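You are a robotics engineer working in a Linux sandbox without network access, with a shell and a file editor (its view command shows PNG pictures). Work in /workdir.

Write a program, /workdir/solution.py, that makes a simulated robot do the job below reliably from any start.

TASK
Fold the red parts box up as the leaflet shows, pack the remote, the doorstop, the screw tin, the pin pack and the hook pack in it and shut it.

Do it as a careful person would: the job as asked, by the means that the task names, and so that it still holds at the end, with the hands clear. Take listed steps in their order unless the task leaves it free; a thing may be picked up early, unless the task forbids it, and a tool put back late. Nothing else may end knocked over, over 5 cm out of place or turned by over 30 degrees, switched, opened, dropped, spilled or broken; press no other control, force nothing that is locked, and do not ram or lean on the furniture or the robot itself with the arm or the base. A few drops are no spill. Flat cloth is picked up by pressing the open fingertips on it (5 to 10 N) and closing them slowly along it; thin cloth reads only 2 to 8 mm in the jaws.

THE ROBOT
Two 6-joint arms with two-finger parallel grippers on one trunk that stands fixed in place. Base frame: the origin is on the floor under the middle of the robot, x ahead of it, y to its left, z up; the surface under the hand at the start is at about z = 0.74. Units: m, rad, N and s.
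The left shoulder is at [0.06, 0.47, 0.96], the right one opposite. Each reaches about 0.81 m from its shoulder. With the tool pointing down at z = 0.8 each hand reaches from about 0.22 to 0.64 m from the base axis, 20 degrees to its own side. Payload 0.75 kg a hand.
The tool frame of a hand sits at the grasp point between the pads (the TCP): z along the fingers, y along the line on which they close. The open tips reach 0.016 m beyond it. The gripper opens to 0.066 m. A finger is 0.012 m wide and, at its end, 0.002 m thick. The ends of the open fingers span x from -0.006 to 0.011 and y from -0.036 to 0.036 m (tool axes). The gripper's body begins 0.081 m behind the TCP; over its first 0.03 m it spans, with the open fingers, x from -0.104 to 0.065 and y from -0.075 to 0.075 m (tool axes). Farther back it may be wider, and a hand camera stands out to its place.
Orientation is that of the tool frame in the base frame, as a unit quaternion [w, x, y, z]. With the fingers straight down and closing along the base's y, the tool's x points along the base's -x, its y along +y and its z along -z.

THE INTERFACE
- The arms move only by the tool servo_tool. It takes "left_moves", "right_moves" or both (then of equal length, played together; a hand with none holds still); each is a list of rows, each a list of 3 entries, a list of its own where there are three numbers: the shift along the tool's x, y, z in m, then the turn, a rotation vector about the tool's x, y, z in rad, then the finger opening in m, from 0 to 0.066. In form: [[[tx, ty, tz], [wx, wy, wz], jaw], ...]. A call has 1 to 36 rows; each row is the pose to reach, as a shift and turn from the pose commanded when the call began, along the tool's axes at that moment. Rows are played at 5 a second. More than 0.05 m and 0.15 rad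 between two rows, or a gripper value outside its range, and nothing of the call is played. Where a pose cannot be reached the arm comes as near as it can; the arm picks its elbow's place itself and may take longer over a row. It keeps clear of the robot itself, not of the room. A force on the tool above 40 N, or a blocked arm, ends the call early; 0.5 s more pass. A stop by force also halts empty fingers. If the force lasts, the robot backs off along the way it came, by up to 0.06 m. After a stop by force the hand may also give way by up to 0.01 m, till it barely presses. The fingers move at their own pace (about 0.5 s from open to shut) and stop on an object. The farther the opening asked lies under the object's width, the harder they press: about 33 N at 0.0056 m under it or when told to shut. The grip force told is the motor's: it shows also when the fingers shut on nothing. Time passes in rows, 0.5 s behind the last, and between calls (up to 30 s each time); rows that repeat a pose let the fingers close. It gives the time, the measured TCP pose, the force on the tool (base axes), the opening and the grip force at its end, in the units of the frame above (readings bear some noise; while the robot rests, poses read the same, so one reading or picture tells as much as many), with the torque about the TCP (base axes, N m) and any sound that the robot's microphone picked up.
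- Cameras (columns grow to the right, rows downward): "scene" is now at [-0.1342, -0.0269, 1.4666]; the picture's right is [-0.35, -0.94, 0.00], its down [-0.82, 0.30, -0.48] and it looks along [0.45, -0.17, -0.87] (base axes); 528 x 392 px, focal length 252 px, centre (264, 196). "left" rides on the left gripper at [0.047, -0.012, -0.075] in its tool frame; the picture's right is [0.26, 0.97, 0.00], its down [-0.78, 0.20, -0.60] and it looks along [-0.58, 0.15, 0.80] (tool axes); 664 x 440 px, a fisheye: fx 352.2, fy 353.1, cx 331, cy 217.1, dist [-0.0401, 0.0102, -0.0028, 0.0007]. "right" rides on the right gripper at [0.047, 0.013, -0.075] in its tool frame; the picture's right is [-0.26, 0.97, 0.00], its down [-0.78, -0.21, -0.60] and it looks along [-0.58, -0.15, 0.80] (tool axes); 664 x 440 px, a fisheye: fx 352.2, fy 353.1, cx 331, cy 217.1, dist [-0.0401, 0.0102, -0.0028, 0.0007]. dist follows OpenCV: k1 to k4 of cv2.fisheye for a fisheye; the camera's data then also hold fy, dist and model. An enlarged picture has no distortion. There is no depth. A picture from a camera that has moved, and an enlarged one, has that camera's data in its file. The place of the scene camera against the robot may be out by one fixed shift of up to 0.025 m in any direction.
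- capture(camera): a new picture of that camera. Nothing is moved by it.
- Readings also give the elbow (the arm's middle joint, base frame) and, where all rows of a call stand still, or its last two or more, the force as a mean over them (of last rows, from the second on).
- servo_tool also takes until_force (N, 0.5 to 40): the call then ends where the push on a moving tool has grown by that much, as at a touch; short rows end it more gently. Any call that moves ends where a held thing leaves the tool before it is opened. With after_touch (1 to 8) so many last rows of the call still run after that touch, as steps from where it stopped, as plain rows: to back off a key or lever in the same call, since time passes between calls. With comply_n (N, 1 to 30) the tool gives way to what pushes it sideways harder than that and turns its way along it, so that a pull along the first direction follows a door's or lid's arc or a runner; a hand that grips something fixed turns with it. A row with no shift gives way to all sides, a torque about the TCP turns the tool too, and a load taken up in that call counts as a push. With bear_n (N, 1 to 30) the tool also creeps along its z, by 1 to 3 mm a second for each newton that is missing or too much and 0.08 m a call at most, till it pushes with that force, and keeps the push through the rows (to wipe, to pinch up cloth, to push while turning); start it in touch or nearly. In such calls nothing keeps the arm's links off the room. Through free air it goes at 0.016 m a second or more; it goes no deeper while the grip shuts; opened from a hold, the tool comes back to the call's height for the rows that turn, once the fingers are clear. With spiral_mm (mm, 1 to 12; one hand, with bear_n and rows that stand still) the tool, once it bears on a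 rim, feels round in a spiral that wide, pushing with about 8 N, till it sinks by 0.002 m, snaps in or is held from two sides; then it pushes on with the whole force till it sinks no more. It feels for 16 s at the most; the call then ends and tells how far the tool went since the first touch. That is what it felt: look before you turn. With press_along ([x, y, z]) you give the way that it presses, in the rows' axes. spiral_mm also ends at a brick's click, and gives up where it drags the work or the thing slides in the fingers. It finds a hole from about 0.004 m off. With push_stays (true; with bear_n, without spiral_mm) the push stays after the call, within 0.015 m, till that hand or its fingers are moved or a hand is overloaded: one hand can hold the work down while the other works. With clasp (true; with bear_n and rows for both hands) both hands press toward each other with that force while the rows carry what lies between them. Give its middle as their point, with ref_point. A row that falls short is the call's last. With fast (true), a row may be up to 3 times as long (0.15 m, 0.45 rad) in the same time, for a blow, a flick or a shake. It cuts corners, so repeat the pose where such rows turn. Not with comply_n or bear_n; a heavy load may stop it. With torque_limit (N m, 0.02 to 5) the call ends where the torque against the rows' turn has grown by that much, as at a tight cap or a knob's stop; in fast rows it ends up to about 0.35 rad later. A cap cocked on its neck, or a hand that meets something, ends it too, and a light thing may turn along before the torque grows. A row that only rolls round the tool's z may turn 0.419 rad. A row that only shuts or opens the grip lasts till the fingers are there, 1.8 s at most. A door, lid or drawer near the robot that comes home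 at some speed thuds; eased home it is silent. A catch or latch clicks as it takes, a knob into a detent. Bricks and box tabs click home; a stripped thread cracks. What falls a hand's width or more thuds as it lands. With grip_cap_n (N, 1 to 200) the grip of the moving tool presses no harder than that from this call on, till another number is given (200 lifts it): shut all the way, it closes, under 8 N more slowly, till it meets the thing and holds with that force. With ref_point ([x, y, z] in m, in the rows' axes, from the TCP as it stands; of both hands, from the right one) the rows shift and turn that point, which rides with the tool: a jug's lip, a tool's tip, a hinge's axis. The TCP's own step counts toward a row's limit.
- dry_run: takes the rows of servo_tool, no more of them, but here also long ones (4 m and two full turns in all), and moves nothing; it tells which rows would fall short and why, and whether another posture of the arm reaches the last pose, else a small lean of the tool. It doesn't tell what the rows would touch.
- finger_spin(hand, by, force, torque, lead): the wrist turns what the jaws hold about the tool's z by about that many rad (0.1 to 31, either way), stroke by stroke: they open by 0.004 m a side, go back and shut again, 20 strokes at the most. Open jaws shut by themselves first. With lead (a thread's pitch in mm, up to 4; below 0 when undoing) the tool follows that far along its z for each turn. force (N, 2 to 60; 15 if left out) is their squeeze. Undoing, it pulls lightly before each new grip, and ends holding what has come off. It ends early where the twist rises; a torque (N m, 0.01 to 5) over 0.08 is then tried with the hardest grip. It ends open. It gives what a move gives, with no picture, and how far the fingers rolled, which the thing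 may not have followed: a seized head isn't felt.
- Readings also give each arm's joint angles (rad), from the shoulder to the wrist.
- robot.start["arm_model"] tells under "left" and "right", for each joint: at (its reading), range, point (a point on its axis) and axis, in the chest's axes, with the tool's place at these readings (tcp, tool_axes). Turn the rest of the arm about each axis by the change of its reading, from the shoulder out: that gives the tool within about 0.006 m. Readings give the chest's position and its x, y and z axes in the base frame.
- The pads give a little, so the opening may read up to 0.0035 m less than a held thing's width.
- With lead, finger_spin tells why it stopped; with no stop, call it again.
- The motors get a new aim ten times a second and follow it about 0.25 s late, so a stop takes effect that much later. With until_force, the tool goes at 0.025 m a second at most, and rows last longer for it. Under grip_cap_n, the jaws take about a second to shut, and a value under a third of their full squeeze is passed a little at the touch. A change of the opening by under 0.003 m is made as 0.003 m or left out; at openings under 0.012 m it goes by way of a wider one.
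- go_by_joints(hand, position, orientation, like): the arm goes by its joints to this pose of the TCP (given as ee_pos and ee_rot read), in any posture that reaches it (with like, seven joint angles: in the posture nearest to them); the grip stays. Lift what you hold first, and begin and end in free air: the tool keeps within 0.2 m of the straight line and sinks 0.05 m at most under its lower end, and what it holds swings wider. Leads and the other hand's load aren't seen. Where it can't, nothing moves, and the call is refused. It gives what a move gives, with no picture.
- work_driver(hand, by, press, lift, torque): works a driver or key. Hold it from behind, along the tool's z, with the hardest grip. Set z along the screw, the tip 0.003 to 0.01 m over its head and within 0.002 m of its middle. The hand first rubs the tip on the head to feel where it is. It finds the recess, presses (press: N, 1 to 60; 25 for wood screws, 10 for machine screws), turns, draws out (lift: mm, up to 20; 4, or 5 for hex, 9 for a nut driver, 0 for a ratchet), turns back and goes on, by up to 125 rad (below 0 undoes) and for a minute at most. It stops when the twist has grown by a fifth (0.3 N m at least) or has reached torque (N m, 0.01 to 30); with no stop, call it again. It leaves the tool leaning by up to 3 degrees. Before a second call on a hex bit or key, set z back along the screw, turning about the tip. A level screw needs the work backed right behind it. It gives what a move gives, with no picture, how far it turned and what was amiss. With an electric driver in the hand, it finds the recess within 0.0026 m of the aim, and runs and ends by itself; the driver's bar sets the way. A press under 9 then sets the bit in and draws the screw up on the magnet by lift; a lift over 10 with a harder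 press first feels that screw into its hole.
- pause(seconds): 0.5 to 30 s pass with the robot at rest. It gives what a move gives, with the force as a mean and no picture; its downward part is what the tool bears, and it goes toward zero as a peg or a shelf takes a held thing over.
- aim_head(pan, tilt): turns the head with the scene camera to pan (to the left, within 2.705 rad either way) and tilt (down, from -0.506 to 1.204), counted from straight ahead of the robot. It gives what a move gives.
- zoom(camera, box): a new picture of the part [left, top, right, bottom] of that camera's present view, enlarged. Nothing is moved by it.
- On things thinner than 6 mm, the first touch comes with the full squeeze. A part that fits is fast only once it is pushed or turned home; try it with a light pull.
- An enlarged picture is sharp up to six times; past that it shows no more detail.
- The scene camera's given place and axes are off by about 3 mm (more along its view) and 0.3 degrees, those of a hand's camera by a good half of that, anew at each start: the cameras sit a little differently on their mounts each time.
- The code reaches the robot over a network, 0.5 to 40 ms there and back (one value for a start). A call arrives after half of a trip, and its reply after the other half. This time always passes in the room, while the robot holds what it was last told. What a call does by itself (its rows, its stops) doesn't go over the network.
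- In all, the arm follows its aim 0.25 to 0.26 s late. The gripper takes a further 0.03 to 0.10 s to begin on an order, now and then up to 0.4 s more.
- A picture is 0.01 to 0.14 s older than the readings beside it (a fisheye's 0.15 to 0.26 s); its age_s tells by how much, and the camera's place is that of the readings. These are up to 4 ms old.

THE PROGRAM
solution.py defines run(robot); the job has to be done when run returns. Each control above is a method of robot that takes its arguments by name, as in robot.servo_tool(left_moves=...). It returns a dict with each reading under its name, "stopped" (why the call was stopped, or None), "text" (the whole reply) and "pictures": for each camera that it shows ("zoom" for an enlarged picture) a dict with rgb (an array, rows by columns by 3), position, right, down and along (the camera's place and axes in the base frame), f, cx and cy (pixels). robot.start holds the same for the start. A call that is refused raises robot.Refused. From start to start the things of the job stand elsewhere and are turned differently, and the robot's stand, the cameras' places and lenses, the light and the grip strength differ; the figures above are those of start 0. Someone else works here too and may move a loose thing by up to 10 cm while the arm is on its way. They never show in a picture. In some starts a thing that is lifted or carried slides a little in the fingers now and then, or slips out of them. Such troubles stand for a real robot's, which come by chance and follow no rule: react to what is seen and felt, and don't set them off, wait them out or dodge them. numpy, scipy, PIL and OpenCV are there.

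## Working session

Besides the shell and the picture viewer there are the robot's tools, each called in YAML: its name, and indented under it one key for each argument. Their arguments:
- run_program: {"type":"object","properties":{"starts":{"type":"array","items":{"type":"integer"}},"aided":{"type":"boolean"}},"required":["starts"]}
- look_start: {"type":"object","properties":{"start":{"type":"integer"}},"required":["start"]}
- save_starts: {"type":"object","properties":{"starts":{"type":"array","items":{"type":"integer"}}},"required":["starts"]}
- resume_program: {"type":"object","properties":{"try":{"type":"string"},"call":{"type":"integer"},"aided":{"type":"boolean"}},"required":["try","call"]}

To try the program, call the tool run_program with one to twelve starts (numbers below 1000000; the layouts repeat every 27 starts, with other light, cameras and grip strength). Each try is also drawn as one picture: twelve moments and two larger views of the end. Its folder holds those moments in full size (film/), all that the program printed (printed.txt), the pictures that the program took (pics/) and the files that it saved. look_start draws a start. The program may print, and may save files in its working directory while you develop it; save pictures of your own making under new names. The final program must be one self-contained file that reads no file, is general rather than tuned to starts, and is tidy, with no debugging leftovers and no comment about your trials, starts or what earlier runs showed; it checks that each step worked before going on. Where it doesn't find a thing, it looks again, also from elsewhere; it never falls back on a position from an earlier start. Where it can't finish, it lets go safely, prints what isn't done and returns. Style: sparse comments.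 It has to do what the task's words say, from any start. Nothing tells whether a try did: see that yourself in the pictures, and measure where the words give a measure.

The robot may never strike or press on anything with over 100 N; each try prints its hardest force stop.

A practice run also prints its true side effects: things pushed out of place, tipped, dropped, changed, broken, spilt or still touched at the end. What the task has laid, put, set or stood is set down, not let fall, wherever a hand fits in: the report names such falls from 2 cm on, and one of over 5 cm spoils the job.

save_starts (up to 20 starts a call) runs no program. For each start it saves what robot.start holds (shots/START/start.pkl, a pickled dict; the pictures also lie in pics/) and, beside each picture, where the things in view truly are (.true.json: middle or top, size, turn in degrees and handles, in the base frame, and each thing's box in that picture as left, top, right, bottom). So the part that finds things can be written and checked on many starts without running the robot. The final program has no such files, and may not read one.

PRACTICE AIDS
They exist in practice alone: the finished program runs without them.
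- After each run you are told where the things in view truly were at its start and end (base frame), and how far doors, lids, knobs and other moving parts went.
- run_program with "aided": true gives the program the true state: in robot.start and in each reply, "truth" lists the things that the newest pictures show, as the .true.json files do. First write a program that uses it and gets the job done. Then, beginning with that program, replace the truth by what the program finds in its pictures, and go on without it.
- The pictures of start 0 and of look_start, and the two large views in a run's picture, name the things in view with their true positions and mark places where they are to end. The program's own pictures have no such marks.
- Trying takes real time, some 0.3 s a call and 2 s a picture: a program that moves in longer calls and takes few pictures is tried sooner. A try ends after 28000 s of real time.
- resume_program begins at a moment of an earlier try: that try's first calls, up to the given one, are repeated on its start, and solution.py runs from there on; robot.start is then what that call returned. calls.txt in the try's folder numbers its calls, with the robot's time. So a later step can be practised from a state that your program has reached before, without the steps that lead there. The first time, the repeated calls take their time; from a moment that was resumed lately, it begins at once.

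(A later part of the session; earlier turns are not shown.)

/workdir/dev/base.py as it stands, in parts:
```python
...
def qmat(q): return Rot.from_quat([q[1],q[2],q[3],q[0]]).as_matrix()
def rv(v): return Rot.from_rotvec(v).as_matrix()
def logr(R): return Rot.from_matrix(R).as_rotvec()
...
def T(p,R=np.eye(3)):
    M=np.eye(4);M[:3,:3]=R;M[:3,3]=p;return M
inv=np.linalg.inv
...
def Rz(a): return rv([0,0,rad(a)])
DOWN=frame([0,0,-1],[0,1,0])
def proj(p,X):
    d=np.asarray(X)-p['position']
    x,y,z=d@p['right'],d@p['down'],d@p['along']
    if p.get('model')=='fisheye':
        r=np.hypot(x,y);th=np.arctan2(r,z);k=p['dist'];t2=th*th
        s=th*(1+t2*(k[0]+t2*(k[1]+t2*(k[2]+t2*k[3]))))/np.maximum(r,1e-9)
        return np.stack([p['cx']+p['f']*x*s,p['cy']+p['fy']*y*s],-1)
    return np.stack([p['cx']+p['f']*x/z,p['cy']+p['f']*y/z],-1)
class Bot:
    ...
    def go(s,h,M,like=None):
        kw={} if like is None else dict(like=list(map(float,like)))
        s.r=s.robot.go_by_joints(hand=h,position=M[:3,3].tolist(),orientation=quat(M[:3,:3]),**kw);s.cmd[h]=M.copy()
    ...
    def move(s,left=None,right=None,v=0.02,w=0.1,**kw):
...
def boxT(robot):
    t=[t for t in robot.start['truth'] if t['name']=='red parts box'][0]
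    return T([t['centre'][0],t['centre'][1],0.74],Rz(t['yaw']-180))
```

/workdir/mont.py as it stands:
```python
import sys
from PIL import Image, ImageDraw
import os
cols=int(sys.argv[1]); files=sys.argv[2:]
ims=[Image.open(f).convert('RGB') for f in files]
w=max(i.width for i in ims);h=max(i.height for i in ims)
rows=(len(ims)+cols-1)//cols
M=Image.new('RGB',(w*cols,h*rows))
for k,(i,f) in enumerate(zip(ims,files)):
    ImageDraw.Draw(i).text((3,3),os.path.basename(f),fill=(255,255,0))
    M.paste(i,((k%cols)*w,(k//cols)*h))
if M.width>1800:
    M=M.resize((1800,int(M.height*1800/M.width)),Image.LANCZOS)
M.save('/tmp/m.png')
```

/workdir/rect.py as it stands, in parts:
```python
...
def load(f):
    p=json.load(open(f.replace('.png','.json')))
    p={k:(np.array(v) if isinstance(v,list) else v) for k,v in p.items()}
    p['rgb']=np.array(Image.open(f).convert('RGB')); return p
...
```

run_program:
  starts: [9]
  aided: true

```text
start 9: the program ran to its end; ended at 58 s after 53 calls; force stops 1, the hardest at 43 N; side effects: none; picture: runs/004_start9/film.png
truly, at the start (base frame, m): red parts box middle [0.452, -0.162, 0.741], turned 177.0 degrees; remote middle [0.342, 0.126, 0.749], turned -99.0 degrees; red parts box inside top [0.451, -0.164, 0.743], turned 177.0 degrees; doorstop middle [0.421, 0.231, 0.751], turned 108.0 degrees; screw tin middle [0.49, 0.11, 0.75], turned 139.0 degrees; pin pack middle [0.613, 0.073, 0.75], turned -112.0 degrees; hook pack middle [0.581, 0.186, 0.75], turned -59.0 degrees; red parts box right front ear middle [0.329, -0.039, 0.741], turned to -0.0 degrees (shut 90.0, open 0.0); top hub middle [0.33, 0.34, 0.756], turned 90.0 degrees; new brake middle [0.44, 0.34, 0.756], turned 90.0 degrees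; red parts box right side middle [0.324, -0.156, 0.741], turned to 0.0 degrees (shut 90.0, open 0.0); red parts box front wall middle [0.457, -0.044, 0.741], turned to -0.0 degrees (shut 90.0, open 0.0); narrow film roll middle [0.54, 0.34, 0.79], turned 90.0 degrees; red parts box wall top middle [0.459, -0.014, 0.741], turned to -0.0 degrees (shut 90.0, open 0.0); red parts box inner wall middle [0.46, 0.015, 0.741], turned to -0.0 degrees (shut 90.0, open 0.0); tension knob middle [0.33, 0.43, 0.752], turned 90.0 degrees
truly, at the end (base frame, m): red parts box middle [0.456, -0.16, 0.742], turned 177.0 degrees; remote middle [0.342, 0.126, 0.749], turned -99.0 degrees; red parts box inside top [0.456, -0.162, 0.743], turned 177.0 degrees; doorstop middle [0.421, 0.231, 0.751], turned 108.0 degrees; screw tin middle [0.49, 0.11, 0.75], turned 139.0 degrees; pin pack middle [0.613, 0.073, 0.75], turned -112.0 degrees; hook pack middle [0.581, 0.186, 0.75], turned -59.0 degrees; red parts box back wall middle [0.451, -0.278, 0.742], turned to 0.0 degrees (shut 90.0, open 0.0); red parts box right side middle [0.328, -0.154, 0.742], turned to 0.0 degrees (shut 90.0, open 0.0); red parts box right back ear middle [0.323, -0.271, 0.742], turned to 0.0 degrees (shut 90.0, open 0.0); red parts box left side middle [0.584, -0.166, 0.742], turned to 0.0 degrees (shut 90.0, open 0.0); red parts box front wall middle [0.462, -0.042, 0.742], turned to 0.0 degrees (shut 90.0, open 0.0); red parts box left back ear middle [0.578, -0.283, 0.742], turned to 0.0 degrees (shut 90.0, open 0.0); red parts box wall top middle [0.463, -0.012, 0.742], turned to -0.0 degrees (shut 90.0, open 0.0); red parts box lid middle [0.445, -0.391, 0.742], turned to -0.0 degrees (shut 90.0, open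 0.0); red parts box right front ear middle [0.334, -0.036, 0.742], turned to 0.0 degrees (shut 90.0, open 0.0)
truly, parts that move: red parts box right front ear turns from 90 (shut) to 0 (open) degrees: -0 at the start, -0 to -0 on the way, 0 at the end; red parts box right side turns from 90 (shut) to 0 (open) degrees: 0 at the start, 0 to 0 on the way, 0 at the end; red parts box front wall turns from 90 (shut) to 0 (open) degrees: -0 at the start, -0 to -0 on the way, 0 at the end; red parts box wall top turns from 90 (shut) to 0 (open) degrees: -0 at the start, -0 to -0 on the way, -0 at the end; red parts box inner wall turns from 90 (shut) to 0 (open) degrees: -0 at the start, -0 to -0 on the way, -0 at the end; red parts box right back ear turns from 90 (shut) to 0 (open) degrees: 0 at the start, 0 to 0 on the way, 0 at the end; red parts box back wall turns from 90 (shut) to 0 (open) degrees: -0 at the start, -0 to -0 on the way, 0 at the end; red parts box left side turns from 90 (shut) to 0 (open) degrees: 0 at the start, 0 to 0 on the way, 0 at the end
st_torque: [0.07, -0.25, 0.09]
right_grip_width: 0.0
right_finger_force: 0.1
right_joint angles: [0.607, 0.67, 0.0, 1.538, 0.002, 0.935, 0.607]
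right_elbow: [0.2509, -0.3369, 1.1582]
right joints allow a turn about the tool's z of: [2.443, -3.665]
chest position: [-0.0001, -0.0, 0.96]
chest axes: [[1.0, 0.0, 0.0], [0.0, 1.0, 0.0], [0.0, 0.0, 1.0]]
head pan, tilt: [-0.093, 1.072]
stops so far: 1, the hardest at 43 N
stopped in row 6 (right hand): the force on the tool changed by as much as was asked; the commanded pose now lies on the row's line, as far along as the tool got
           t=50.2 r p [ 0.4489 -0.2001  0.78  ] p-cmd [-0.2 -0.2  0.1] rot [0.  0.1 0. ] F [-1.7, -1.7, 0.1] w 0.0 0.0
           t=50.9 r p [ 0.4489 -0.2001  0.78  ] p-cmd [-0.2 -0.2  0.1] rot [0.  0.1 0. ] F [-1.8, -0.8, -0.2] w 0.0 0.1
           t=51.6 r p [ 0.4489 -0.2001  0.78  ] p-cmd [-0.2 -0.2  0.1] rot [ 0.   0.1 -0.1] F [-1.6, -0.9, -1.5] w 0.0 0.1
           t=52.4 r p [ 0.4456 -0.2024  0.7799] p-cmd [ -4.4  -2.4 -10.1] rot [-0.8  1.1 -0.2] F [1.9, 1.5, -7.3] w 0.0 0.1
           t=53.1 r p [ 0.4504 -0.2005  0.7749] p-cmd [ 0.4 -0.5  4.9] rot [ 0.1 -0.  -0.1] F [-4.4, -2.3, 4.3] w 0.0 0.0
           t=56.6 r p [ 0.4515 -0.1993  0.7602] p-cmd [ 1.5  0.7 -9.8] rot [ 0.3 -0.2 -0.1] F [-5.9, -3.3, 8.4] w 0.0001 0.4
clock: 56.6
left_ee_pos: [0.249, 0.3503, 1.0462]
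left_ee_rot: [-0.004, 0.001, 1.0, 0.003]
left_ft_force: [1.4, 0.3, 1.8]
left_mean force: [1.12, -0.14, 0.91]
left_wrist_torque: [0.06, 0.11, 0.0]
left_grip_width: 0.066
left_finger_force: 0.0
left_joint angles: [0.565, -0.44, 0.0, 2.047, 0.0, 1.546, 0.564]
left_elbow: [-0.0019, 0.5099, 1.2569]
right_ee_pos: [0.4515, -0.1993, 0.7602]
right_ee_rot: [0.002, 0.001, 1.0, 0.003]
right_ft_force: [-5.9, -3.3, 8.4]
right_mean force: [-3.98, -2.6, 7.65]
right_wrist_torque: [-0.01, -0.03, 0.03]
right_grip_width: 0.0001
right_finger_force: 0.4
right_joint angles: [0.604, 0.712, 0.0, 1.538, 0.003, 0.885, 0.602]
right_elbow: [0.259, -0.3332, 1.148]
right joints allow a turn about the tool's z of: [2.443, -3.665]
chest position: [-0.0002, -0.0, 0.96]
chest axes: [[1.0, 0.0, 0.0002], [0.0, 1.0, 0.0], [-0.0002, 0.0, 1.0]]
head pan, tilt: [-0.093, 1.072]
stops so far: 1, the hardest at 43 N
           t=57.3 r p [ 0.4516 -0.1993  0.7602] p-cmd [ 1.6  0.7 -9.8] rot [ 0.3 -0.2 -0.1] F [-4.6, -3.4, 8.2] w 0.0001 0.8
           t=58.4 r p [ 0.4454 -0.2038  0.7906] p-cmd [ -4.6  -3.8 -29.4] rot [-0.8  1.4 -0.2] F [-0.7, -0.3, -7.0] w 0.0 0.0
```

```bash
cd /workdir; d=$(ls -d runs/* | tail -1); grep -v "^left\|^chest\|^head" $d/printed.txt; python3 mont.py 4 $(ls $d/pics/*right.png | tail -16)
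```

```text
           t=2.8 r p [ 0.3994 -0.2008  0.9373] p-cmd [ -0.6  -0.8 -12.7] rot [-1.1  1.4  0. ] F [11.9, 9.8, -0.1] w 0.066 0.0
           t=3.9 r p [ 0.3503 -0.199   0.9684] p-cmd [  0.3   1.  -11.6] rot [-0.9  0.9  0. ] F [10.7, 8.8, -0.3] w 0.066 0.0
           t=5.5 r p [ 0.4479 -0.2002  0.9726] p-cmd [-2.1 -0.2 -7.4] rot [-0.6  0.8 -0.2] F [-12.8, -7.9, -4.0] w 0.066 0.0
           t=7.4 r p [ 0.4477 -0.0501  0.9323] p-cmd [ -2.3  -0.1 -17.7] rot [-1.6  1.5  0.1] F [7.4, 8.5, 1.2] w 0.066 0.0
           t=10.6 r p [ 0.4492 -0.4012  0.9378] p-cmd [ -0.8  -1.2 -12.2] rot [-0.2  1.6 -0.3] F [14.2, 2.3, 0.6] w 0.066 0.0
           t=13.0 r p [ 0.4478 -0.2028  0.8753] p-cmd [-2.2 -2.8 -4.7] rot [-0.5  0.7  0.1] F [-11.5, -6.5, -0.8] w 0.066 0.1
           t=14.9 r p [ 0.4452 -0.2046  0.8809] p-cmd [ -4.8  -4.6 -19.1] rot [-1.5  2.2 -0.3] F [0.7, -0.8, -5.9] w 0.066 0.0
           t=16.9 r p [ 0.4465 -0.2047  0.8833] p-cmd [ -3.5  -4.7 -16.7] rot [-1.5  1.8 -0.5] F [3.1, 1.9, -3.7] w 0.066 0.0
           t=18.8 r p [ 0.446  -0.2042  0.8839] p-cmd [ -4.   -4.2 -16.1] rot [-1.4  2.  -0.4] F [0.5, 0.9, -3.7] w 0.066 0.1
           t=20.8 r p [ 0.4468 -0.2038  0.8844] p-cmd [ -3.2  -3.8 -15.6] rot [-1.3  1.7 -0.2] F [6.2, 3.8, -2.8] w 0.066 0.0
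           t=23.9 r p [ 0.446  -0.2033  0.8855] p-cmd [ -4.   -3.3 -14.5] rot [-1.2  1.9  0.3] F [2.6, 0.7, -2.4] w 0.066 0.1
           t=27.1 r p [ 0.4467 -0.203   0.8862] p-cmd [ -3.3  -3.  -13.8] rot [-1.3  1.7  0.1] F [-4.2, -3.1, -4.3] w 0.066 0.1
           t=30.2 r p [ 0.447  -0.2024  0.8866] p-cmd [ -3.   -2.4 -13.4] rot [-1.1  1.5  0.2] F [4.1, 2.2, -2.1] w 0.066 0.1
           t=33.4 r p [ 0.4485 -0.2022  0.8936] p-cmd [-1.5 -2.2 -6.4] rot [-0.7  0.8 -0.4] F [-15.6, -9.2, -1.5] w 0.066 0.1
           t=35.1 r p [ 0.4472 -0.2014  0.8845] p-cmd [ -2.8  -1.4 -15.5] rot [-1.1  2.   0.2] F [12.2, 5.2, -3.7] w 0.066 0.0
           t=37.5 r p [ 0.4472 -0.2018  0.8934] p-cmd [-2.8 -1.8 -6.6] rot [-0.3  1.2  0. ] F [-11.7, -12.8, -0.2] w 0.066 0.0
           t=39.0 r p [ 0.4482 -0.2028  0.8842] p-cmd [ -1.8  -2.8 -15.8] rot [-1.6  1.5 -0.2] F [13.3, 10.4, -2.0] w 0.066 0.0
           t=40.8 r p [ 0.4484 -0.2009  0.7778] p-cmd [-1.6 -0.9 -2.2] rot [-0.3  0.3  0.1] F [1.7, 0.3, 4.6] w 0.0 24.9
0.775      t=41.5 r p [ 0.4484 -0.2007  0.7725] p-cmd [-1.6 -0.7 -2.5] rot [-0.3  0.2  0.1] F [3.1, 1.6, 3.7] w 0.0 26.2
0.770      t=42.2 r p [ 0.4481 -0.2009  0.7674] p-cmd [-1.9 -0.9 -2.6] rot [-0.3  0.3  0.1] F [0.7, 0.4, 4.0] w 0.0 25.8
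0.765      t=43.0 r p [ 0.4476 -0.2012  0.7612] p-cmd [-2.4 -1.2 -3.8] rot [-0.3  0.5  0.1] F [-1.1, -0.1, 3.5] w 0.0 26.0
0.760      t=43.7 r p [ 0.4477 -0.2013  0.7604] p-cmd [-2.3 -1.3  0.4] rot [-0.3  0.5  0.1] F [-6.5, -5.4, 12.2] w 0.0 25.3
0.755      t=44.4 r p [ 0.4488 -0.2006  0.7601] p-cmd [-1.2 -0.6  5.1] rot [-0.2  0.1  0.1] F [-5.2, -4.0, 19.3] w 0.0 25.5
0.750      t=45.1 r p [ 0.45   -0.1999  0.7602] p-cmd [ 0.   0.1 10.2] rot [ 0.  -0.2  0.1] F [-9.6, -6.1, 26.3] w 0.0 26.2
0.745      t=45.8 r p [ 0.4508 -0.1992  0.7601] p-cmd [ 0.8  0.8 15.1] rot [ 0.2 -0.5  0.1] F [-12.5, -9.3, 31.1] w 0.0 25.7
STOP stopped in row 1 (right hand): the force on the tool passed its limit at 43 N (the readings are from after the stop); the commanded pose is now the measured one
0.740      t=46.8 r p [ 0.4527 -0.1972  0.7602] p-cmd [0. 0. 0.] rot [0. 0. 0.] F [1.1, 0.4, -1.3] w 0.0 0.0
           t=47.8 r p [ 0.4453 -0.2025  0.7794] p-cmd [ -4.7  -2.5 -10.6] rot [-0.8  1.  -0.1] F [1.6, 0.7, -6.8] w 0.0 0.0
STOP stopped in row 6 (right hand): the force on the tool changed by as much as was asked; the commanded pose now lies on the row's line, as far along as the tool got
           t=49.5 r p [ 0.4491 -0.1999  0.7799] p-cmd [0. 0. 0.] rot [0. 0. 0.] F [2.2, 1.2, -0.9] w 0.0 0.1
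clock: 49.5
right_ee_pos: [0.4491, -0.1999, 0.7799]
right_ee_rot: [0.0, 0.001, 1.0, 0.0]
right_ft_force: [2.2, 1.2, -0.9]
right_wrist_torque: [0.07, -0.25, 0.09]
right_grip_width: 0.0
right_finger_force: 0.1
right_joint angles: [0.607, 0.67, 0.0, 1.538, 0.002, 0.935, 0.607]
right_elbow: [0.2509, -0.3369, 1.1582]
right joints allow a turn about the tool's z of: [2.443, -3.665]
stops so far: 1, the hardest at 43 N
stopped in row 6 (right hand): the force on the tool changed by as much as was asked; the commanded pose now lies on the row's line, as far along as the tool got
           t=50.2 r p [ 0.4489 -0.2001  0.78  ] p-cmd [-0.2 -0.2  0.1] rot [0.  0.1 0. ] F [-1.7, -1.7, 0.1] w 0.0 0.0
           t=50.9 r p [ 0.4489 -0.2001  0.78  ] p-cmd [-0.2 -0.2  0.1] rot [0.  0.1 0. ] F [-1.8, -0.8, -0.2] w 0.0 0.1
           t=51.6 r p [ 0.4489 -0.2001  0.78  ] p-cmd [-0.2 -0.2  0.1] rot [ 0.   0.1 -0.1] F [-1.6, -0.9, -1.5] w 0.0 0.1
           t=52.4 r p [ 0.4456 -0.2024  0.7799] p-cmd [ -4.4  -2.4 -10.1] rot [-0.8  1.1 -0.2] F [1.9, 1.5, -7.3] w 0.0 0.1
           t=53.1 r p [ 0.4504 -0.2005  0.7749] p-cmd [ 0.4 -0.5  4.9] rot [ 0.1 -0.  -0.1] F [-4.4, -2.3, 4.3] w 0.0 0.0
           t=56.6 r p [ 0.4515 -0.1993  0.7602] p-cmd [ 1.5  0.7 -9.8] rot [ 0.3 -0.2 -0.1] F [-5.9, -3.3, 8.4] w 0.0001 0.4
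clock: 56.6
right_ee_pos: [0.4515, -0.1993, 0.7602]
right_ee_rot: [0.002, 0.001, 1.0, 0.003]
right_ft_force: [-5.9, -3.3, 8.4]
right_mean force: [-3.98, -2.6, 7.65]
right_wrist_torque: [-0.01, -0.03, 0.03]
right_grip_width: 0.0001
right_finger_force: 0.4
right_joint angles: [0.604, 0.712, 0.0, 1.538, 0.003, 0.885, 0.602]
right_elbow: [0.259, -0.3332, 1.148]
right joints allow a turn about the tool's z of: [2.443, -3.665]
stops so far: 1, the hardest at 43 N
           t=57.3 r p [ 0.4516 -0.1993  0.7602] p-cmd [ 1.6  0.7 -9.8] rot [ 0.3 -0.2 -0.1] F [-4.6, -3.4, 8.2] w 0.0001 0.8
           t=58.4 r p [ 0.4454 -0.2038  0.7906] p-cmd [ -4.6  -3.8 -29.4] rot [-0.8  1.4 -0.2] F [-0.7, -0.3, -7.0] w 0.0 0.0
```

View /tmp/m.png

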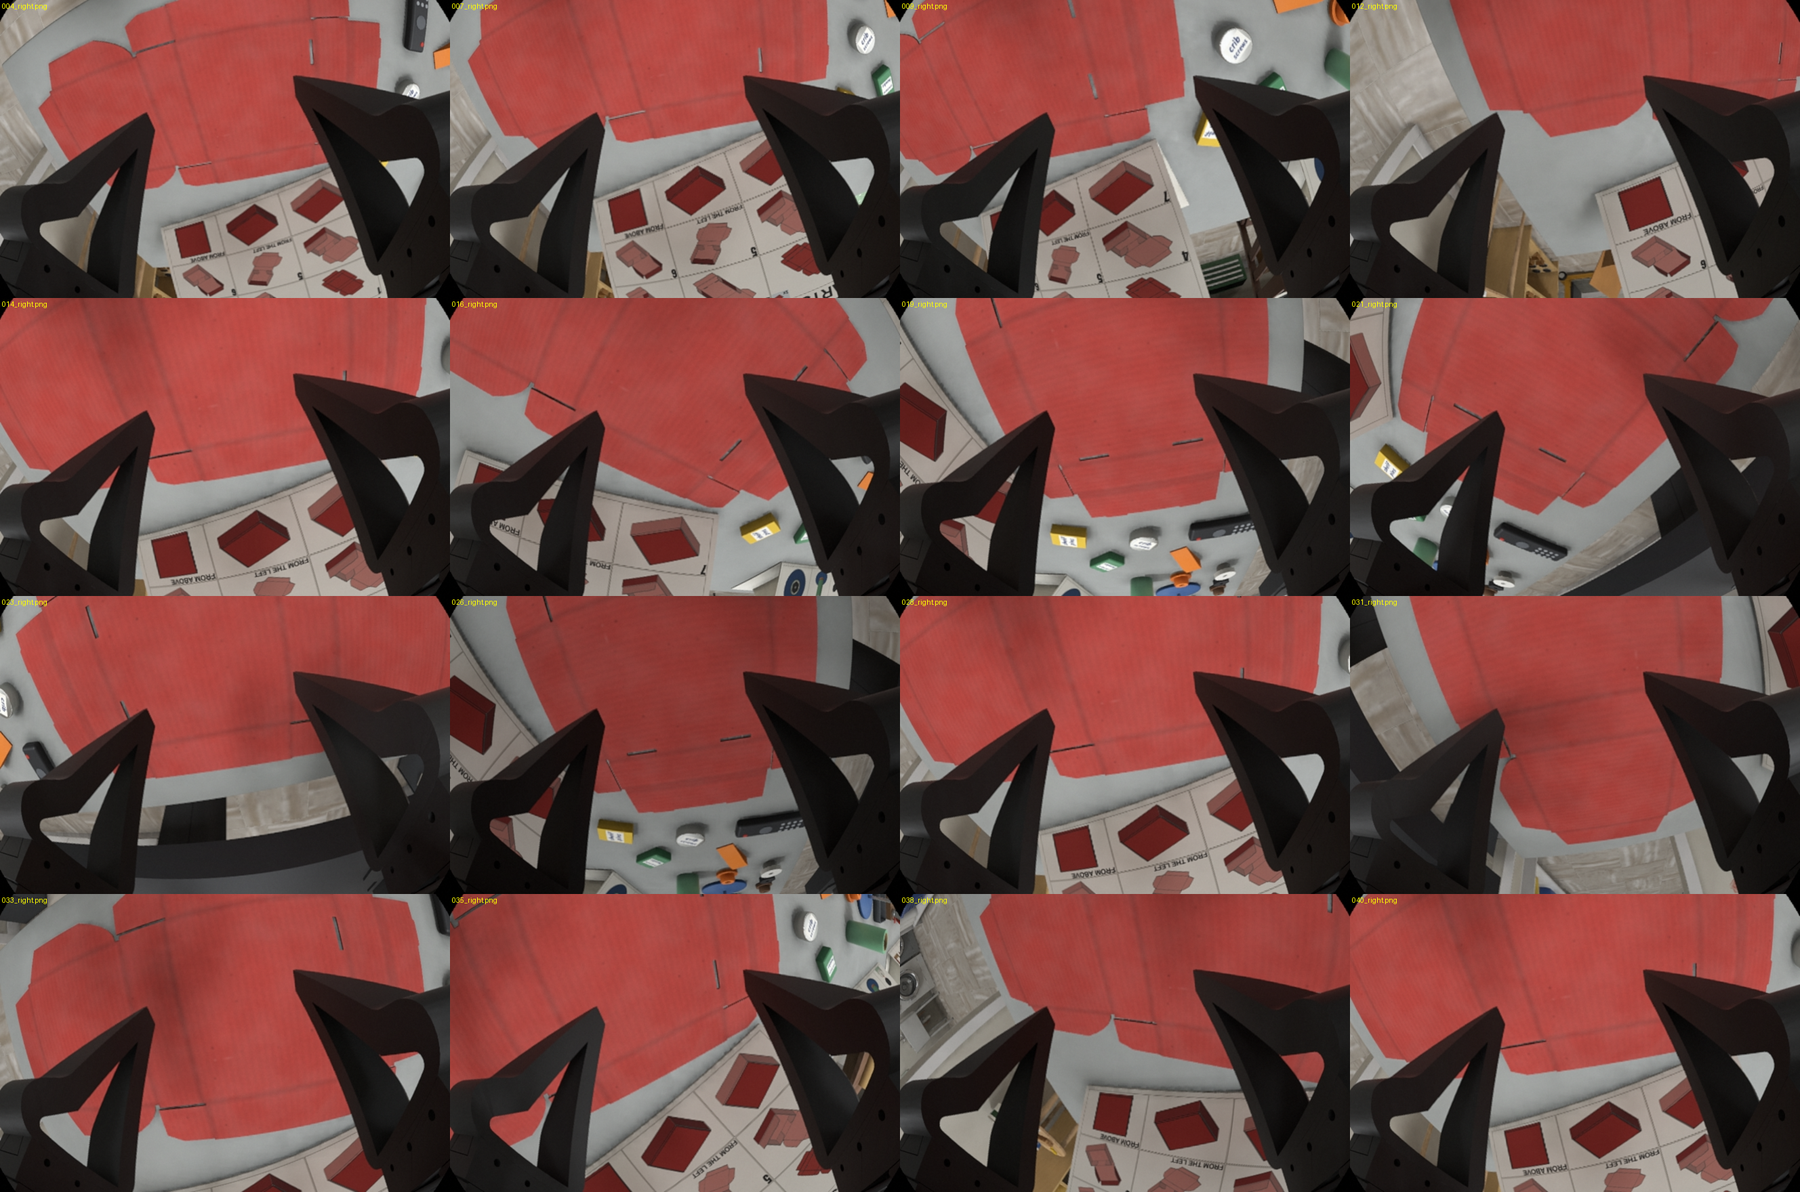

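```bash
cd /workdir; cat > dev/fit1.py <<'EOF'
exec(open('/workdir/dev/base.py').read())
from scipy.optimize import least_squares
from scipy import ndimage
half=[(0,0.2028),(0.038,0.2028),(0.039,0.206),(0.072,0.206),(0.073,0.2028),(0.0958,0.2028),(0.0988,0.147),(0.1025,0.1456),(0.105,0.1484),(0.1425,0.1484),(0.1524,0.129),(0.1524,0.0893),(0.154,0.0893),(0.154,-0.089),(0.1524,-0.089),(0.1524,-0.129),(0.1425,-0.1484),(0.105,-0.1484),(0.0975,-0.1456),(0.096,-0.151),(0.105,-0.154),(0.115,-0.160),(0.125,-0.171),(0.134,-0.185),(0.142,-0.201),(0.142,-0.2945),(0.0975,-0.3115),(0.0975,-0.319),(0.092,-0.319),(0.0804,-0.364),(0,-0.364)]
poly=np.array(half+[(-x,y) for x,y in half[::-1][1:-1]])
def samples(poly,step=0.004,margin=0.003):
    P=[];N=[];I=[]
    for i,(a,b) in enumerate(zip(poly,np.roll(poly,-1,0))):
        L=np.linalg.norm(b-a)
        if L<0.012: continue
        d=(b-a)/L
        for t in np.linspace(margin,L-margin,max(2,int(L/step))):
            P.append(a+d*t);N.append([-d[1],d[0]]);I.append(i)
    return np.array(P),np.array(N),np.array(I)
P2,N2,I2=samples(poly)
P3=np.c_[P2,np.full(len(P2),0.003)];N3=np.c_[N2,np.zeros(len(P2))]
def camT(p): return T(p['position'],np.c_[p['right'],p['down'],p['along']])
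def withT(p,M): return dict(p,position=M[:3,3],right=M[:3,0],down=M[:3,1],along=M[:3,2])
def redness(rgb):
    f=rgb.astype(np.float32);return f[...,0]-(f[...,1]+f[...,2])/2
def samp(im,uv): return ndimage.map_coordinates(im,[uv[...,1]-.5,uv[...,0]-.5],order=1,mode='nearest')
def fit(p,B,verbose=False):
    red=cv2.GaussianBlur(redness(p['rgb']),(0,0),0.7);lum=p['rgb'].astype(np.float32).mean(2)
    M=inv(B)@camT(p);H,W=red.shape
    for R in (40,30,20,12,8,5,4):
        q=withT(p,M);uv=proj(q,P3);t=proj(q,P3+1e-3*np.cross(N3,[0,0,1]))-uv;n=np.c_[t[:,1],-t[:,0]];n/=np.linalg.norm(n,axis=1)[:,None]
        n*=np.sign(((proj(q,P3+1e-3*N3)-uv)*n).sum(1))[:,None]
        s=np.arange(-R,R+.1,.5);L=uv[:,None]+s[None,:,None]*n[:,None]
        g=samp(red,L-n[:,None])-samp(red,L+n[:,None])
        k=g[:,1:-1].argmax(1)+1;i=np.arange(len(k))
        a,b_,c=g[i,k-1],g[i,k],g[i,k+1];o=s[k]+.5*.5*(a-c)/np.minimum(a-2*b_+c,-1e-6)
        o=np.clip(o,-R,R);e=uv+o[:,None]*n
        ok=(b_>25)&(e[:,0]>8)&(e[:,0]<W-8)&(e[:,1]>8)&(e[:,1]<H-8)&(samp(lum,e+6*n)>60)&(samp(red,e-4*n)>50)&((P3-M[:3,3])@M[:3,2]>0.02)
        def res(x):
            MM=M@T(x[:3],rv(x[3:]));return np.r_[((proj(withT(p,MM),P3[ok])-e[ok])*n[ok]).sum(1),x[:3]*R*30]
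        sol=least_squares(res,np.zeros(6),loss='cauchy',f_scale=max(R/8,.5),x_scale=.01)
        M=M@T(sol.x[:3],rv(sol.x[3:]))
    r=sol.fun[:-3]
    return M,ok,r
if __name__=='__main__':
    import sys
    log=pickle.load(open(sys.argv[1],'rb'))
    B=T([0.4518,-0.162,0.74],Rz(-2.8))
    for r,c,p in log:
        M,ok,res=fit(p,B)
        E=T(r['right_ee_pos'],qmat(r['right_ee_rot']))
        Et=B@M@inv(camT(p))@E
        print(ok.sum(),f'{np.median(abs(res)):.2f}','dp',np.round((Et[:3,3]-E[:3,3])*1000,1),'rot base',np.round(np.degrees(logr(Et[:3,:3]@E[:3,:3].T)),1),'tool',np.round(np.degrees(logr(E[:3,:3].T@Et[:3,:3])),1),np.round(r['right_joint angles'],2))
EOF
python3 dev/fit1.py runs/004_start9/log.pkl
```

```text
248 0.13 dp [-1.3 10.4  0.9] rot base [ 2.3 -1.7  0.7] tool [-2.3 -1.8 -0.7] [0.75 0.18 0.   1.65 0.   1.34 0.75]
186 0.13 dp [-2.3  7.9  0.2] rot base [ 1.9 -1.9  0.7] tool [-1.9 -1.9 -0.7] [0.61 0.43 0.   1.26 0.   1.47 0.61]
147 0.10 dp [ 2.1 14.5 20.5] rot base [ 4.7 -3.5  0.9] tool [-4.7 -3.6 -0.9] [0.83 1.01 0.   0.35 0.   1.82 0.82]
96 0.11 dp [0.8 4.6 2.7] rot base [ 0.7 -2.5  0.5] tool [-0.7 -2.5 -0.5] [0.18 0.21 0.   1.72 0.   1.25 0.18]
121 0.07 dp [-3.4  7.5 -0.1] rot base [ 1.8 -2.2  0.6] tool [-1.8 -2.3 -0.6] [0.6  0.51 0.   1.47 0.   1.18 0.6 ]
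156 0.15 dp [-3.8  8.7 -0.7] rot base [ 1.8 -2.3  0.4] tool [ 0.4 -2.9 -0.4] [ 0.6   0.51  0.    1.44  0.    1.24 -0.18]
149 0.11 dp [-2.5  7.2 -1.3] rot base [ 2.1 -1.9  0.7] tool [ 1.9 -2.1 -0.7] [ 0.6   0.51  0.    1.44 -0.    1.24 -0.96]
172 0.13 dp [-3.2  5.2 -0.8] rot base [ 2.  -2.   0.6] tool [ 2.8  0.  -0.6] [ 0.6   0.51  0.    1.44  0.    1.24 -1.74]
116 0.08 dp [-3.2  4.7 -0.7] rot base [ 1.9 -2.3  0.4] tool [ 1.9  2.3 -0.4] [ 0.6   0.51  0.    1.44 -0.    1.23 -2.53]
147 0.11 dp [-2.2  6.9 -1.2] rot base [ 2.  -1.9  0.8] tool [ 1.9 -2.  -0.9] [ 0.6   0.51  0.    1.44  0.    1.24 -0.97]
127 0.07 dp [-2.7  8.3 -0.3] rot base [ 1.9 -2.3  0.6] tool [-1.9 -2.3 -0.6] [ 0.6   0.5   0.    1.43 -0.    1.24  0.6 ]
183 0.11 dp [-0.9  5.3 -1.2] rot base [ 1.7 -2.3  0.7] tool [-2.3  1.7 -0.7] [0.6  0.5  0.   1.43 0.   1.24 2.17]
227 0.16 dp [-1.3  6.  -4.3] rot base [ 2.  -2.1 -0.1] tool [-1.8 -2.1 -0.8] [0.52 0.77 0.   1.   0.22 1.77 0.52]
107 0.11 dp [1.4 0.6 1.5] rot base [ 0.4 -2.7 -0.5] tool [-0.4 -2.6 -0.9] [0.41 0.4  0.   1.7  0.6  0.94 0.08]
147 0.06 dp [-2.9  8.  -6.3] rot base [ 2.4 -0.8  1.3] tool [-2.4 -1.4 -0.8] [ 0.76  0.74  0.    1.08 -0.37  1.7   0.77]
126 0.08 dp [-2.   7.8  0.6] rot base [ 1.6 -2.3  0.7] tool [-1.5 -2.3 -0.6] [ 0.61  0.51  0.    1.43 -0.01  1.24  0.61]
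```

```bash
cd /workdir; cat > dev/kin.py <<'EOF'
JI=[0,1,3,4,5,6]
def skew(a): return np.array([[0,-a[2],a[1]],[a[2],0,-a[0]],[-a[1],a[0],0]])
class Kin:
    def __init__(s,m,chest=(0,0,0.96)):
        s.at=np.array(m['at'])[JI];s.pt=np.array(m['point'])[JI]+chest;ax=np.array(m['axis'])[JI];s.ax=ax/np.linalg.norm(ax,axis=1)[:,None]
        s.lim=np.array(m['range'])[JI]
        U,_,V=np.linalg.svd(np.array(m['tool_axes']).T)
        s.M=T(np.array(m['tcp'])+chest,U@V);s.K=[skew(a) for a in s.ax];s.K2=[k@k for k in s.K]
    def fk(s,q,full=False):
        R=np.eye(3);p=np.zeros(3);A=[];P=[]
        for j in range(6):
            A.append(R@s.ax[j]);P.append(R@s.pt[j]+p)
            d=q[j]-s.at[j];Rj=np.eye(3)+np.sin(d)*s.K[j]+(1-np.cos(d))*s.K2[j]
            p=p+R@(s.pt[j]-Rj@s.pt[j]);R=R@Rj
        M=T(p,R)@s.M
        if not full: return M
        A=np.array(A);P=np.array(P)
        return M,np.r_[np.cross(A,M[:3,3]-P).T,A.T],A,P
    def ik(s,M,q,it=40):
        q=np.array(q,float)
        for _ in range(it):
            F,J,_,_=s.fk(q,True);e=np.r_[M[:3,3]-F[:3,3],0.3*logr(M[:3,:3]@F[:3,:3].T)];J[3:]*=0.3
            n=np.linalg.norm(e)
            if n<1e-5: break
            d=np.linalg.solve(J.T@J+(1e-6+0.02*n*n)*np.eye(6),J.T@e);d*=min(1,0.4/abs(d).max())
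            q=np.clip(q+d,s.lim[:,0],s.lim[:,1])
        return q,n
EOF
cat > /tmp/a.py <<'EOF'
exec(open('/workdir/dev/base.py').read());exec(open('/workdir/dev/kin.py').read())
st=pickle.load(open('shots/9/start.pkl','rb'))
K=Kin(st['arm_model']['right'])
log=pickle.load(open('runs/004_start9/log.pkl','rb'))
pq=None
for r,c,p in log:
    q=np.array(r['right_joint angles'])[JI];F=K.fk(q);E=T(r['right_ee_pos'],qmat(r['right_ee_rot']))
    qc,n=K.ik(c,q);qm,_=K.ik(E,q)
    print(np.round((F[:3,3]-E[:3,3])*1000,1),np.round((qm-qc)*1000,1),np.round(qc-pq,2) if pq is not None else '');pq=qc
for s in range(3):
    st=pickle.load(open(f'shots/{s}/start.pkl','rb'))
    for h in ('left','right'):
        K=Kin(st['arm_model'][h]);M,J,A,P=K.fk(np.zeros(6),True);print(h,M[:3].ravel(),'\n',A.ravel(),'\n',P.ravel())
EOF
python3 /tmp/a.py
```

```text
[ 0.4 -0.2  0.1] [ 1.7 26.6  3.6 -0.8 -7.6  1.9] 
[ 0.6 -0.1  0.3] [ 2.3  9.  10.6 -0.2 -2.4  6.3] [-0.14  0.27 -0.39 -0.    0.13 -0.14]
[-0.3  0.3 -0.2] [  2.8  39.1 -16.1   0.1  15.2   0.8] [ 0.22  0.56 -0.9   0.    0.34  0.22]
[0.5 0.1 0.6] [-3.1 27.7  4.4  1.1 -3.8  2.5] [-0.64 -0.8   1.36 -0.   -0.56 -0.64]
[ 0.1 -0.7 -0.5] [-2.3  4.6  9.2  0.2  0.6 -4.4] [ 0.43  0.33 -0.26  0.   -0.07  0.43]
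[ 0.2 -0.7  0.3] [-2.2 32.7 13.4 -0.   0.9  3.6] [ 0.   -0.02 -0.03 -0.    0.05 -0.78]
[-0.1  0.2  0.4] [-2.7 28.3 12.1 -3.3 -0.3  7. ] [ 0.   -0.    0.   -0.   -0.   -0.78]
[0.1 0.6 0.3] [-2.1 28.5  9.6 -1.   4.   5.8] [ 0.   -0.    0.   -0.   -0.   -0.79]
[0.4 0.5 0.7] [-2.3 27.5  9.5 -1.1  0.2  2. ] [-0.   -0.    0.    0.   -0.   -0.79]
[ 0.1 -0.3 -0. ] [-1.3 25.9  8.2  1.   4.7 -7.3] [ 0.    0.   -0.   -0.    0.    1.57]
[ 0.3 -0.5  0.7] [-0.8 26.4  4.9 -1.1  5.9 -2.4] [-0.    0.   -0.    0.    0.    1.57]
[0.3 0.1 0.3] [-0.6 24.8  6.1  0.1  1.7 -3.5] [-0.   -0.    0.    0.   -0.    1.57]
[0.  0.1 0. ] [-1.9  8.6  9.8 -1.4 -2.1  6.1] [-0.09  0.29 -0.44  0.21  0.54 -1.66]
[0.6 0.2 0.8] [ 1.2 33.7 -3.  -9.   6.8  7. ] [-0.11 -0.4   0.72  0.39 -0.84 -0.44]
[-0.2 -0.3 -0.3] [-2.3  6.7 12.1  9.2 -2.3 -5. ] [ 0.35  0.37 -0.64 -0.98  0.77  0.7 ]
[ 0.1 -0.2  0.8] [ 0.7 33.4  0.2 -8.6  3.8  7.7] [-0.15 -0.26  0.36  0.37 -0.47 -0.17]
left [ 1.      0.0008 -0.0008  0.1196 -0.0008  1.      0.      0.47    0.0008 -0.      1.      1.7597] 
 [ 0.  0. -1. -0.  1.  0. -0.  1.  0. -0. -0. -1.  0.  1. -0. -0. -0. -1.] 
 [0.06   0.47   0.9119 0.06   0.47   0.96   0.1196 0.47   1.26   0.1195 0.47   1.46   0.1196 0.47   1.56   0.1196 0.47   1.6647]
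right [ 1.     -0.0008 -0.0008  0.1195  0.0008  1.     -0.     -0.47    0.0008  0.      1.      1.7598] 
 [ 0.      0.      1.     -0.0001  1.      0.     -0.0001  1.     -0.     -0.0001 -0.      1.      0.      1.      0.0001 -0.      0.      1.    ] 
 [ 0.06   -0.47    0.912   0.06   -0.47    0.96    0.1195 -0.47    1.26    0.1195 -0.47    1.4599  0.1195 -0.47    1.56    0.1196 -0.47    1.6647]
left [ 1.      0.0009 -0.0008  0.1195 -0.0009  1.     -0.      0.4699  0.0008  0.      1.      1.7598] 
 [ 0.      0.     -1.     -0.0001  1.      0.     -0.0001  1.     -0.     -0.      0.     -1.     -0.      1.      0.     -0.      0.     -1.    ] 
 [0.06   0.47   0.912  0.06   0.47   0.96   0.1196 0.47   1.2601 0.1196 0.47   1.46   0.1196 0.47   1.56   0.1196 0.47   1.6648]
right [ 1.     -0.0008 -0.0008  0.1196  0.0008  1.      0.     -0.4699  0.0008 -0.      1.      1.7597] 
 [ 0.      0.      1.      0.0001  1.      0.      0.0001  1.     -0.      0.0001  0.      1.      0.      1.     -0.0001  0.0001  0.0001  1.    ] 
 [ 0.06   -0.47    0.912   0.06   -0.47    0.96    0.1196 -0.47    1.26    0.1196 -0.4699  1.46    0.1196 -0.47    1.56    0.1197 -0.47    1.6647]
left [ 1.      0.0008 -0.0008  0.1194 -0.0008  1.      0.      0.47    0.0008 -0.      1.      1.7598] 
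 [ 0.  0. -1. -0.  1.  0. -0.  1. -0.  0.  0. -1.  0.  1.  0.  0. -0. -1.] 
 [0.06   0.47   0.912  0.06   0.47   0.96   0.1195 0.4699 1.26   0.1196 0.47   1.46   0.1195 0.47   1.56   0.1195 0.47   1.6648]
right [ 1.     -0.0008 -0.0009  0.1195  0.0008  1.      0.     -0.47    0.0009 -0.      1.      1.7597] 
 [ 0.      0.      1.     -0.      1.      0.     -0.      1.      0.      0.     -0.      1.      0.      1.     -0.     -0.0001  0.      1.    ] 
 [ 0.06   -0.47    0.9119  0.06   -0.47    0.96    0.1196 -0.47    1.26    0.1195 -0.47    1.46    0.1196 -0.4701  1.56    0.1196 -0.47    1.6647]
```

```bash
cd /workdir; cat > dev/e2.py <<'EOF'
def run(robot):
    b=Bot(robot);B=boxT(robot)
    rng=np.random.default_rng(int(B[0,3]*1000))
    K={h:Kin(robot.start['arm_model'][h]) for h in('left','right')}
    b.go('left',T([0.25,0.35,1.05],DOWN))
    b.go('right',T([0.4,-0.2,0.95],DOWN))
    log=[]
    for h in ('right','left'):
        if h=='left':
            b.go('right',T([0.3,-0.5,1.05],DOWN));b.go('left',T([0.35,0.1,0.98],DOWN))
        n=0
        while n<45:
            q0=np.array(b.r[h+'_joint angles'])[JI]
            if n%3==0:
                if h=='right':
                    p=[rng.uniform(.25,.48),rng.uniform(-.5,0.05),rng.uniform(.86,1.0)]
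                    R=rv(np.r_[rng.normal(size=2)*0.35,0])@Rz(rng.uniform(-90,180))@DOWN
                else:
                    p=[rng.uniform(.25,.48),rng.uniform(-.15,0.15),rng.uniform(.88,1.0)]
                    R=rv(np.r_[rng.normal(size=2)*0.25+[-0.4,-0.2],0])@Rz(rng.uniform(-150,0))@DOWN
                M=T(p,R)
                if R[2,2]>-0.6: continue
            else:
                M=b.cmd[h]@T(rng.normal(size=3)*0.012,rv(rng.normal(size=3)*0.05))
            q,e=K[h].ik(M,q0)
            if e>1e-4 or q[2]<0.45 or q[4]<0.25 or abs(q[3])>1.6 or abs(q[5])>2.8 or M[2,3]<0.85: continue
            if np.linalg.norm(logr(M[:3,:3].T@b.cmd[h][:3,:3]))>2.6: continue
            prev=b.cmd[h]
            b.move(**{h:[M,M]},v=0.02 if n%3==0 else 0.005,w=0.1 if n%3==0 else 0.03)
            pic=robot.capture(camera=h)['pictures'][h] if n%3!=1 else None
            log.append((h,dict(b.r,truth=None),prev,M,pic));n+=1
    pickle.dump((robot.start['arm_model'],robot.start['truth'],log),open('log.pkl','wb'))
EOF
cat dev/base.py dev/kin.py dev/e2.py > solution.py
```

```text
(no output)
```

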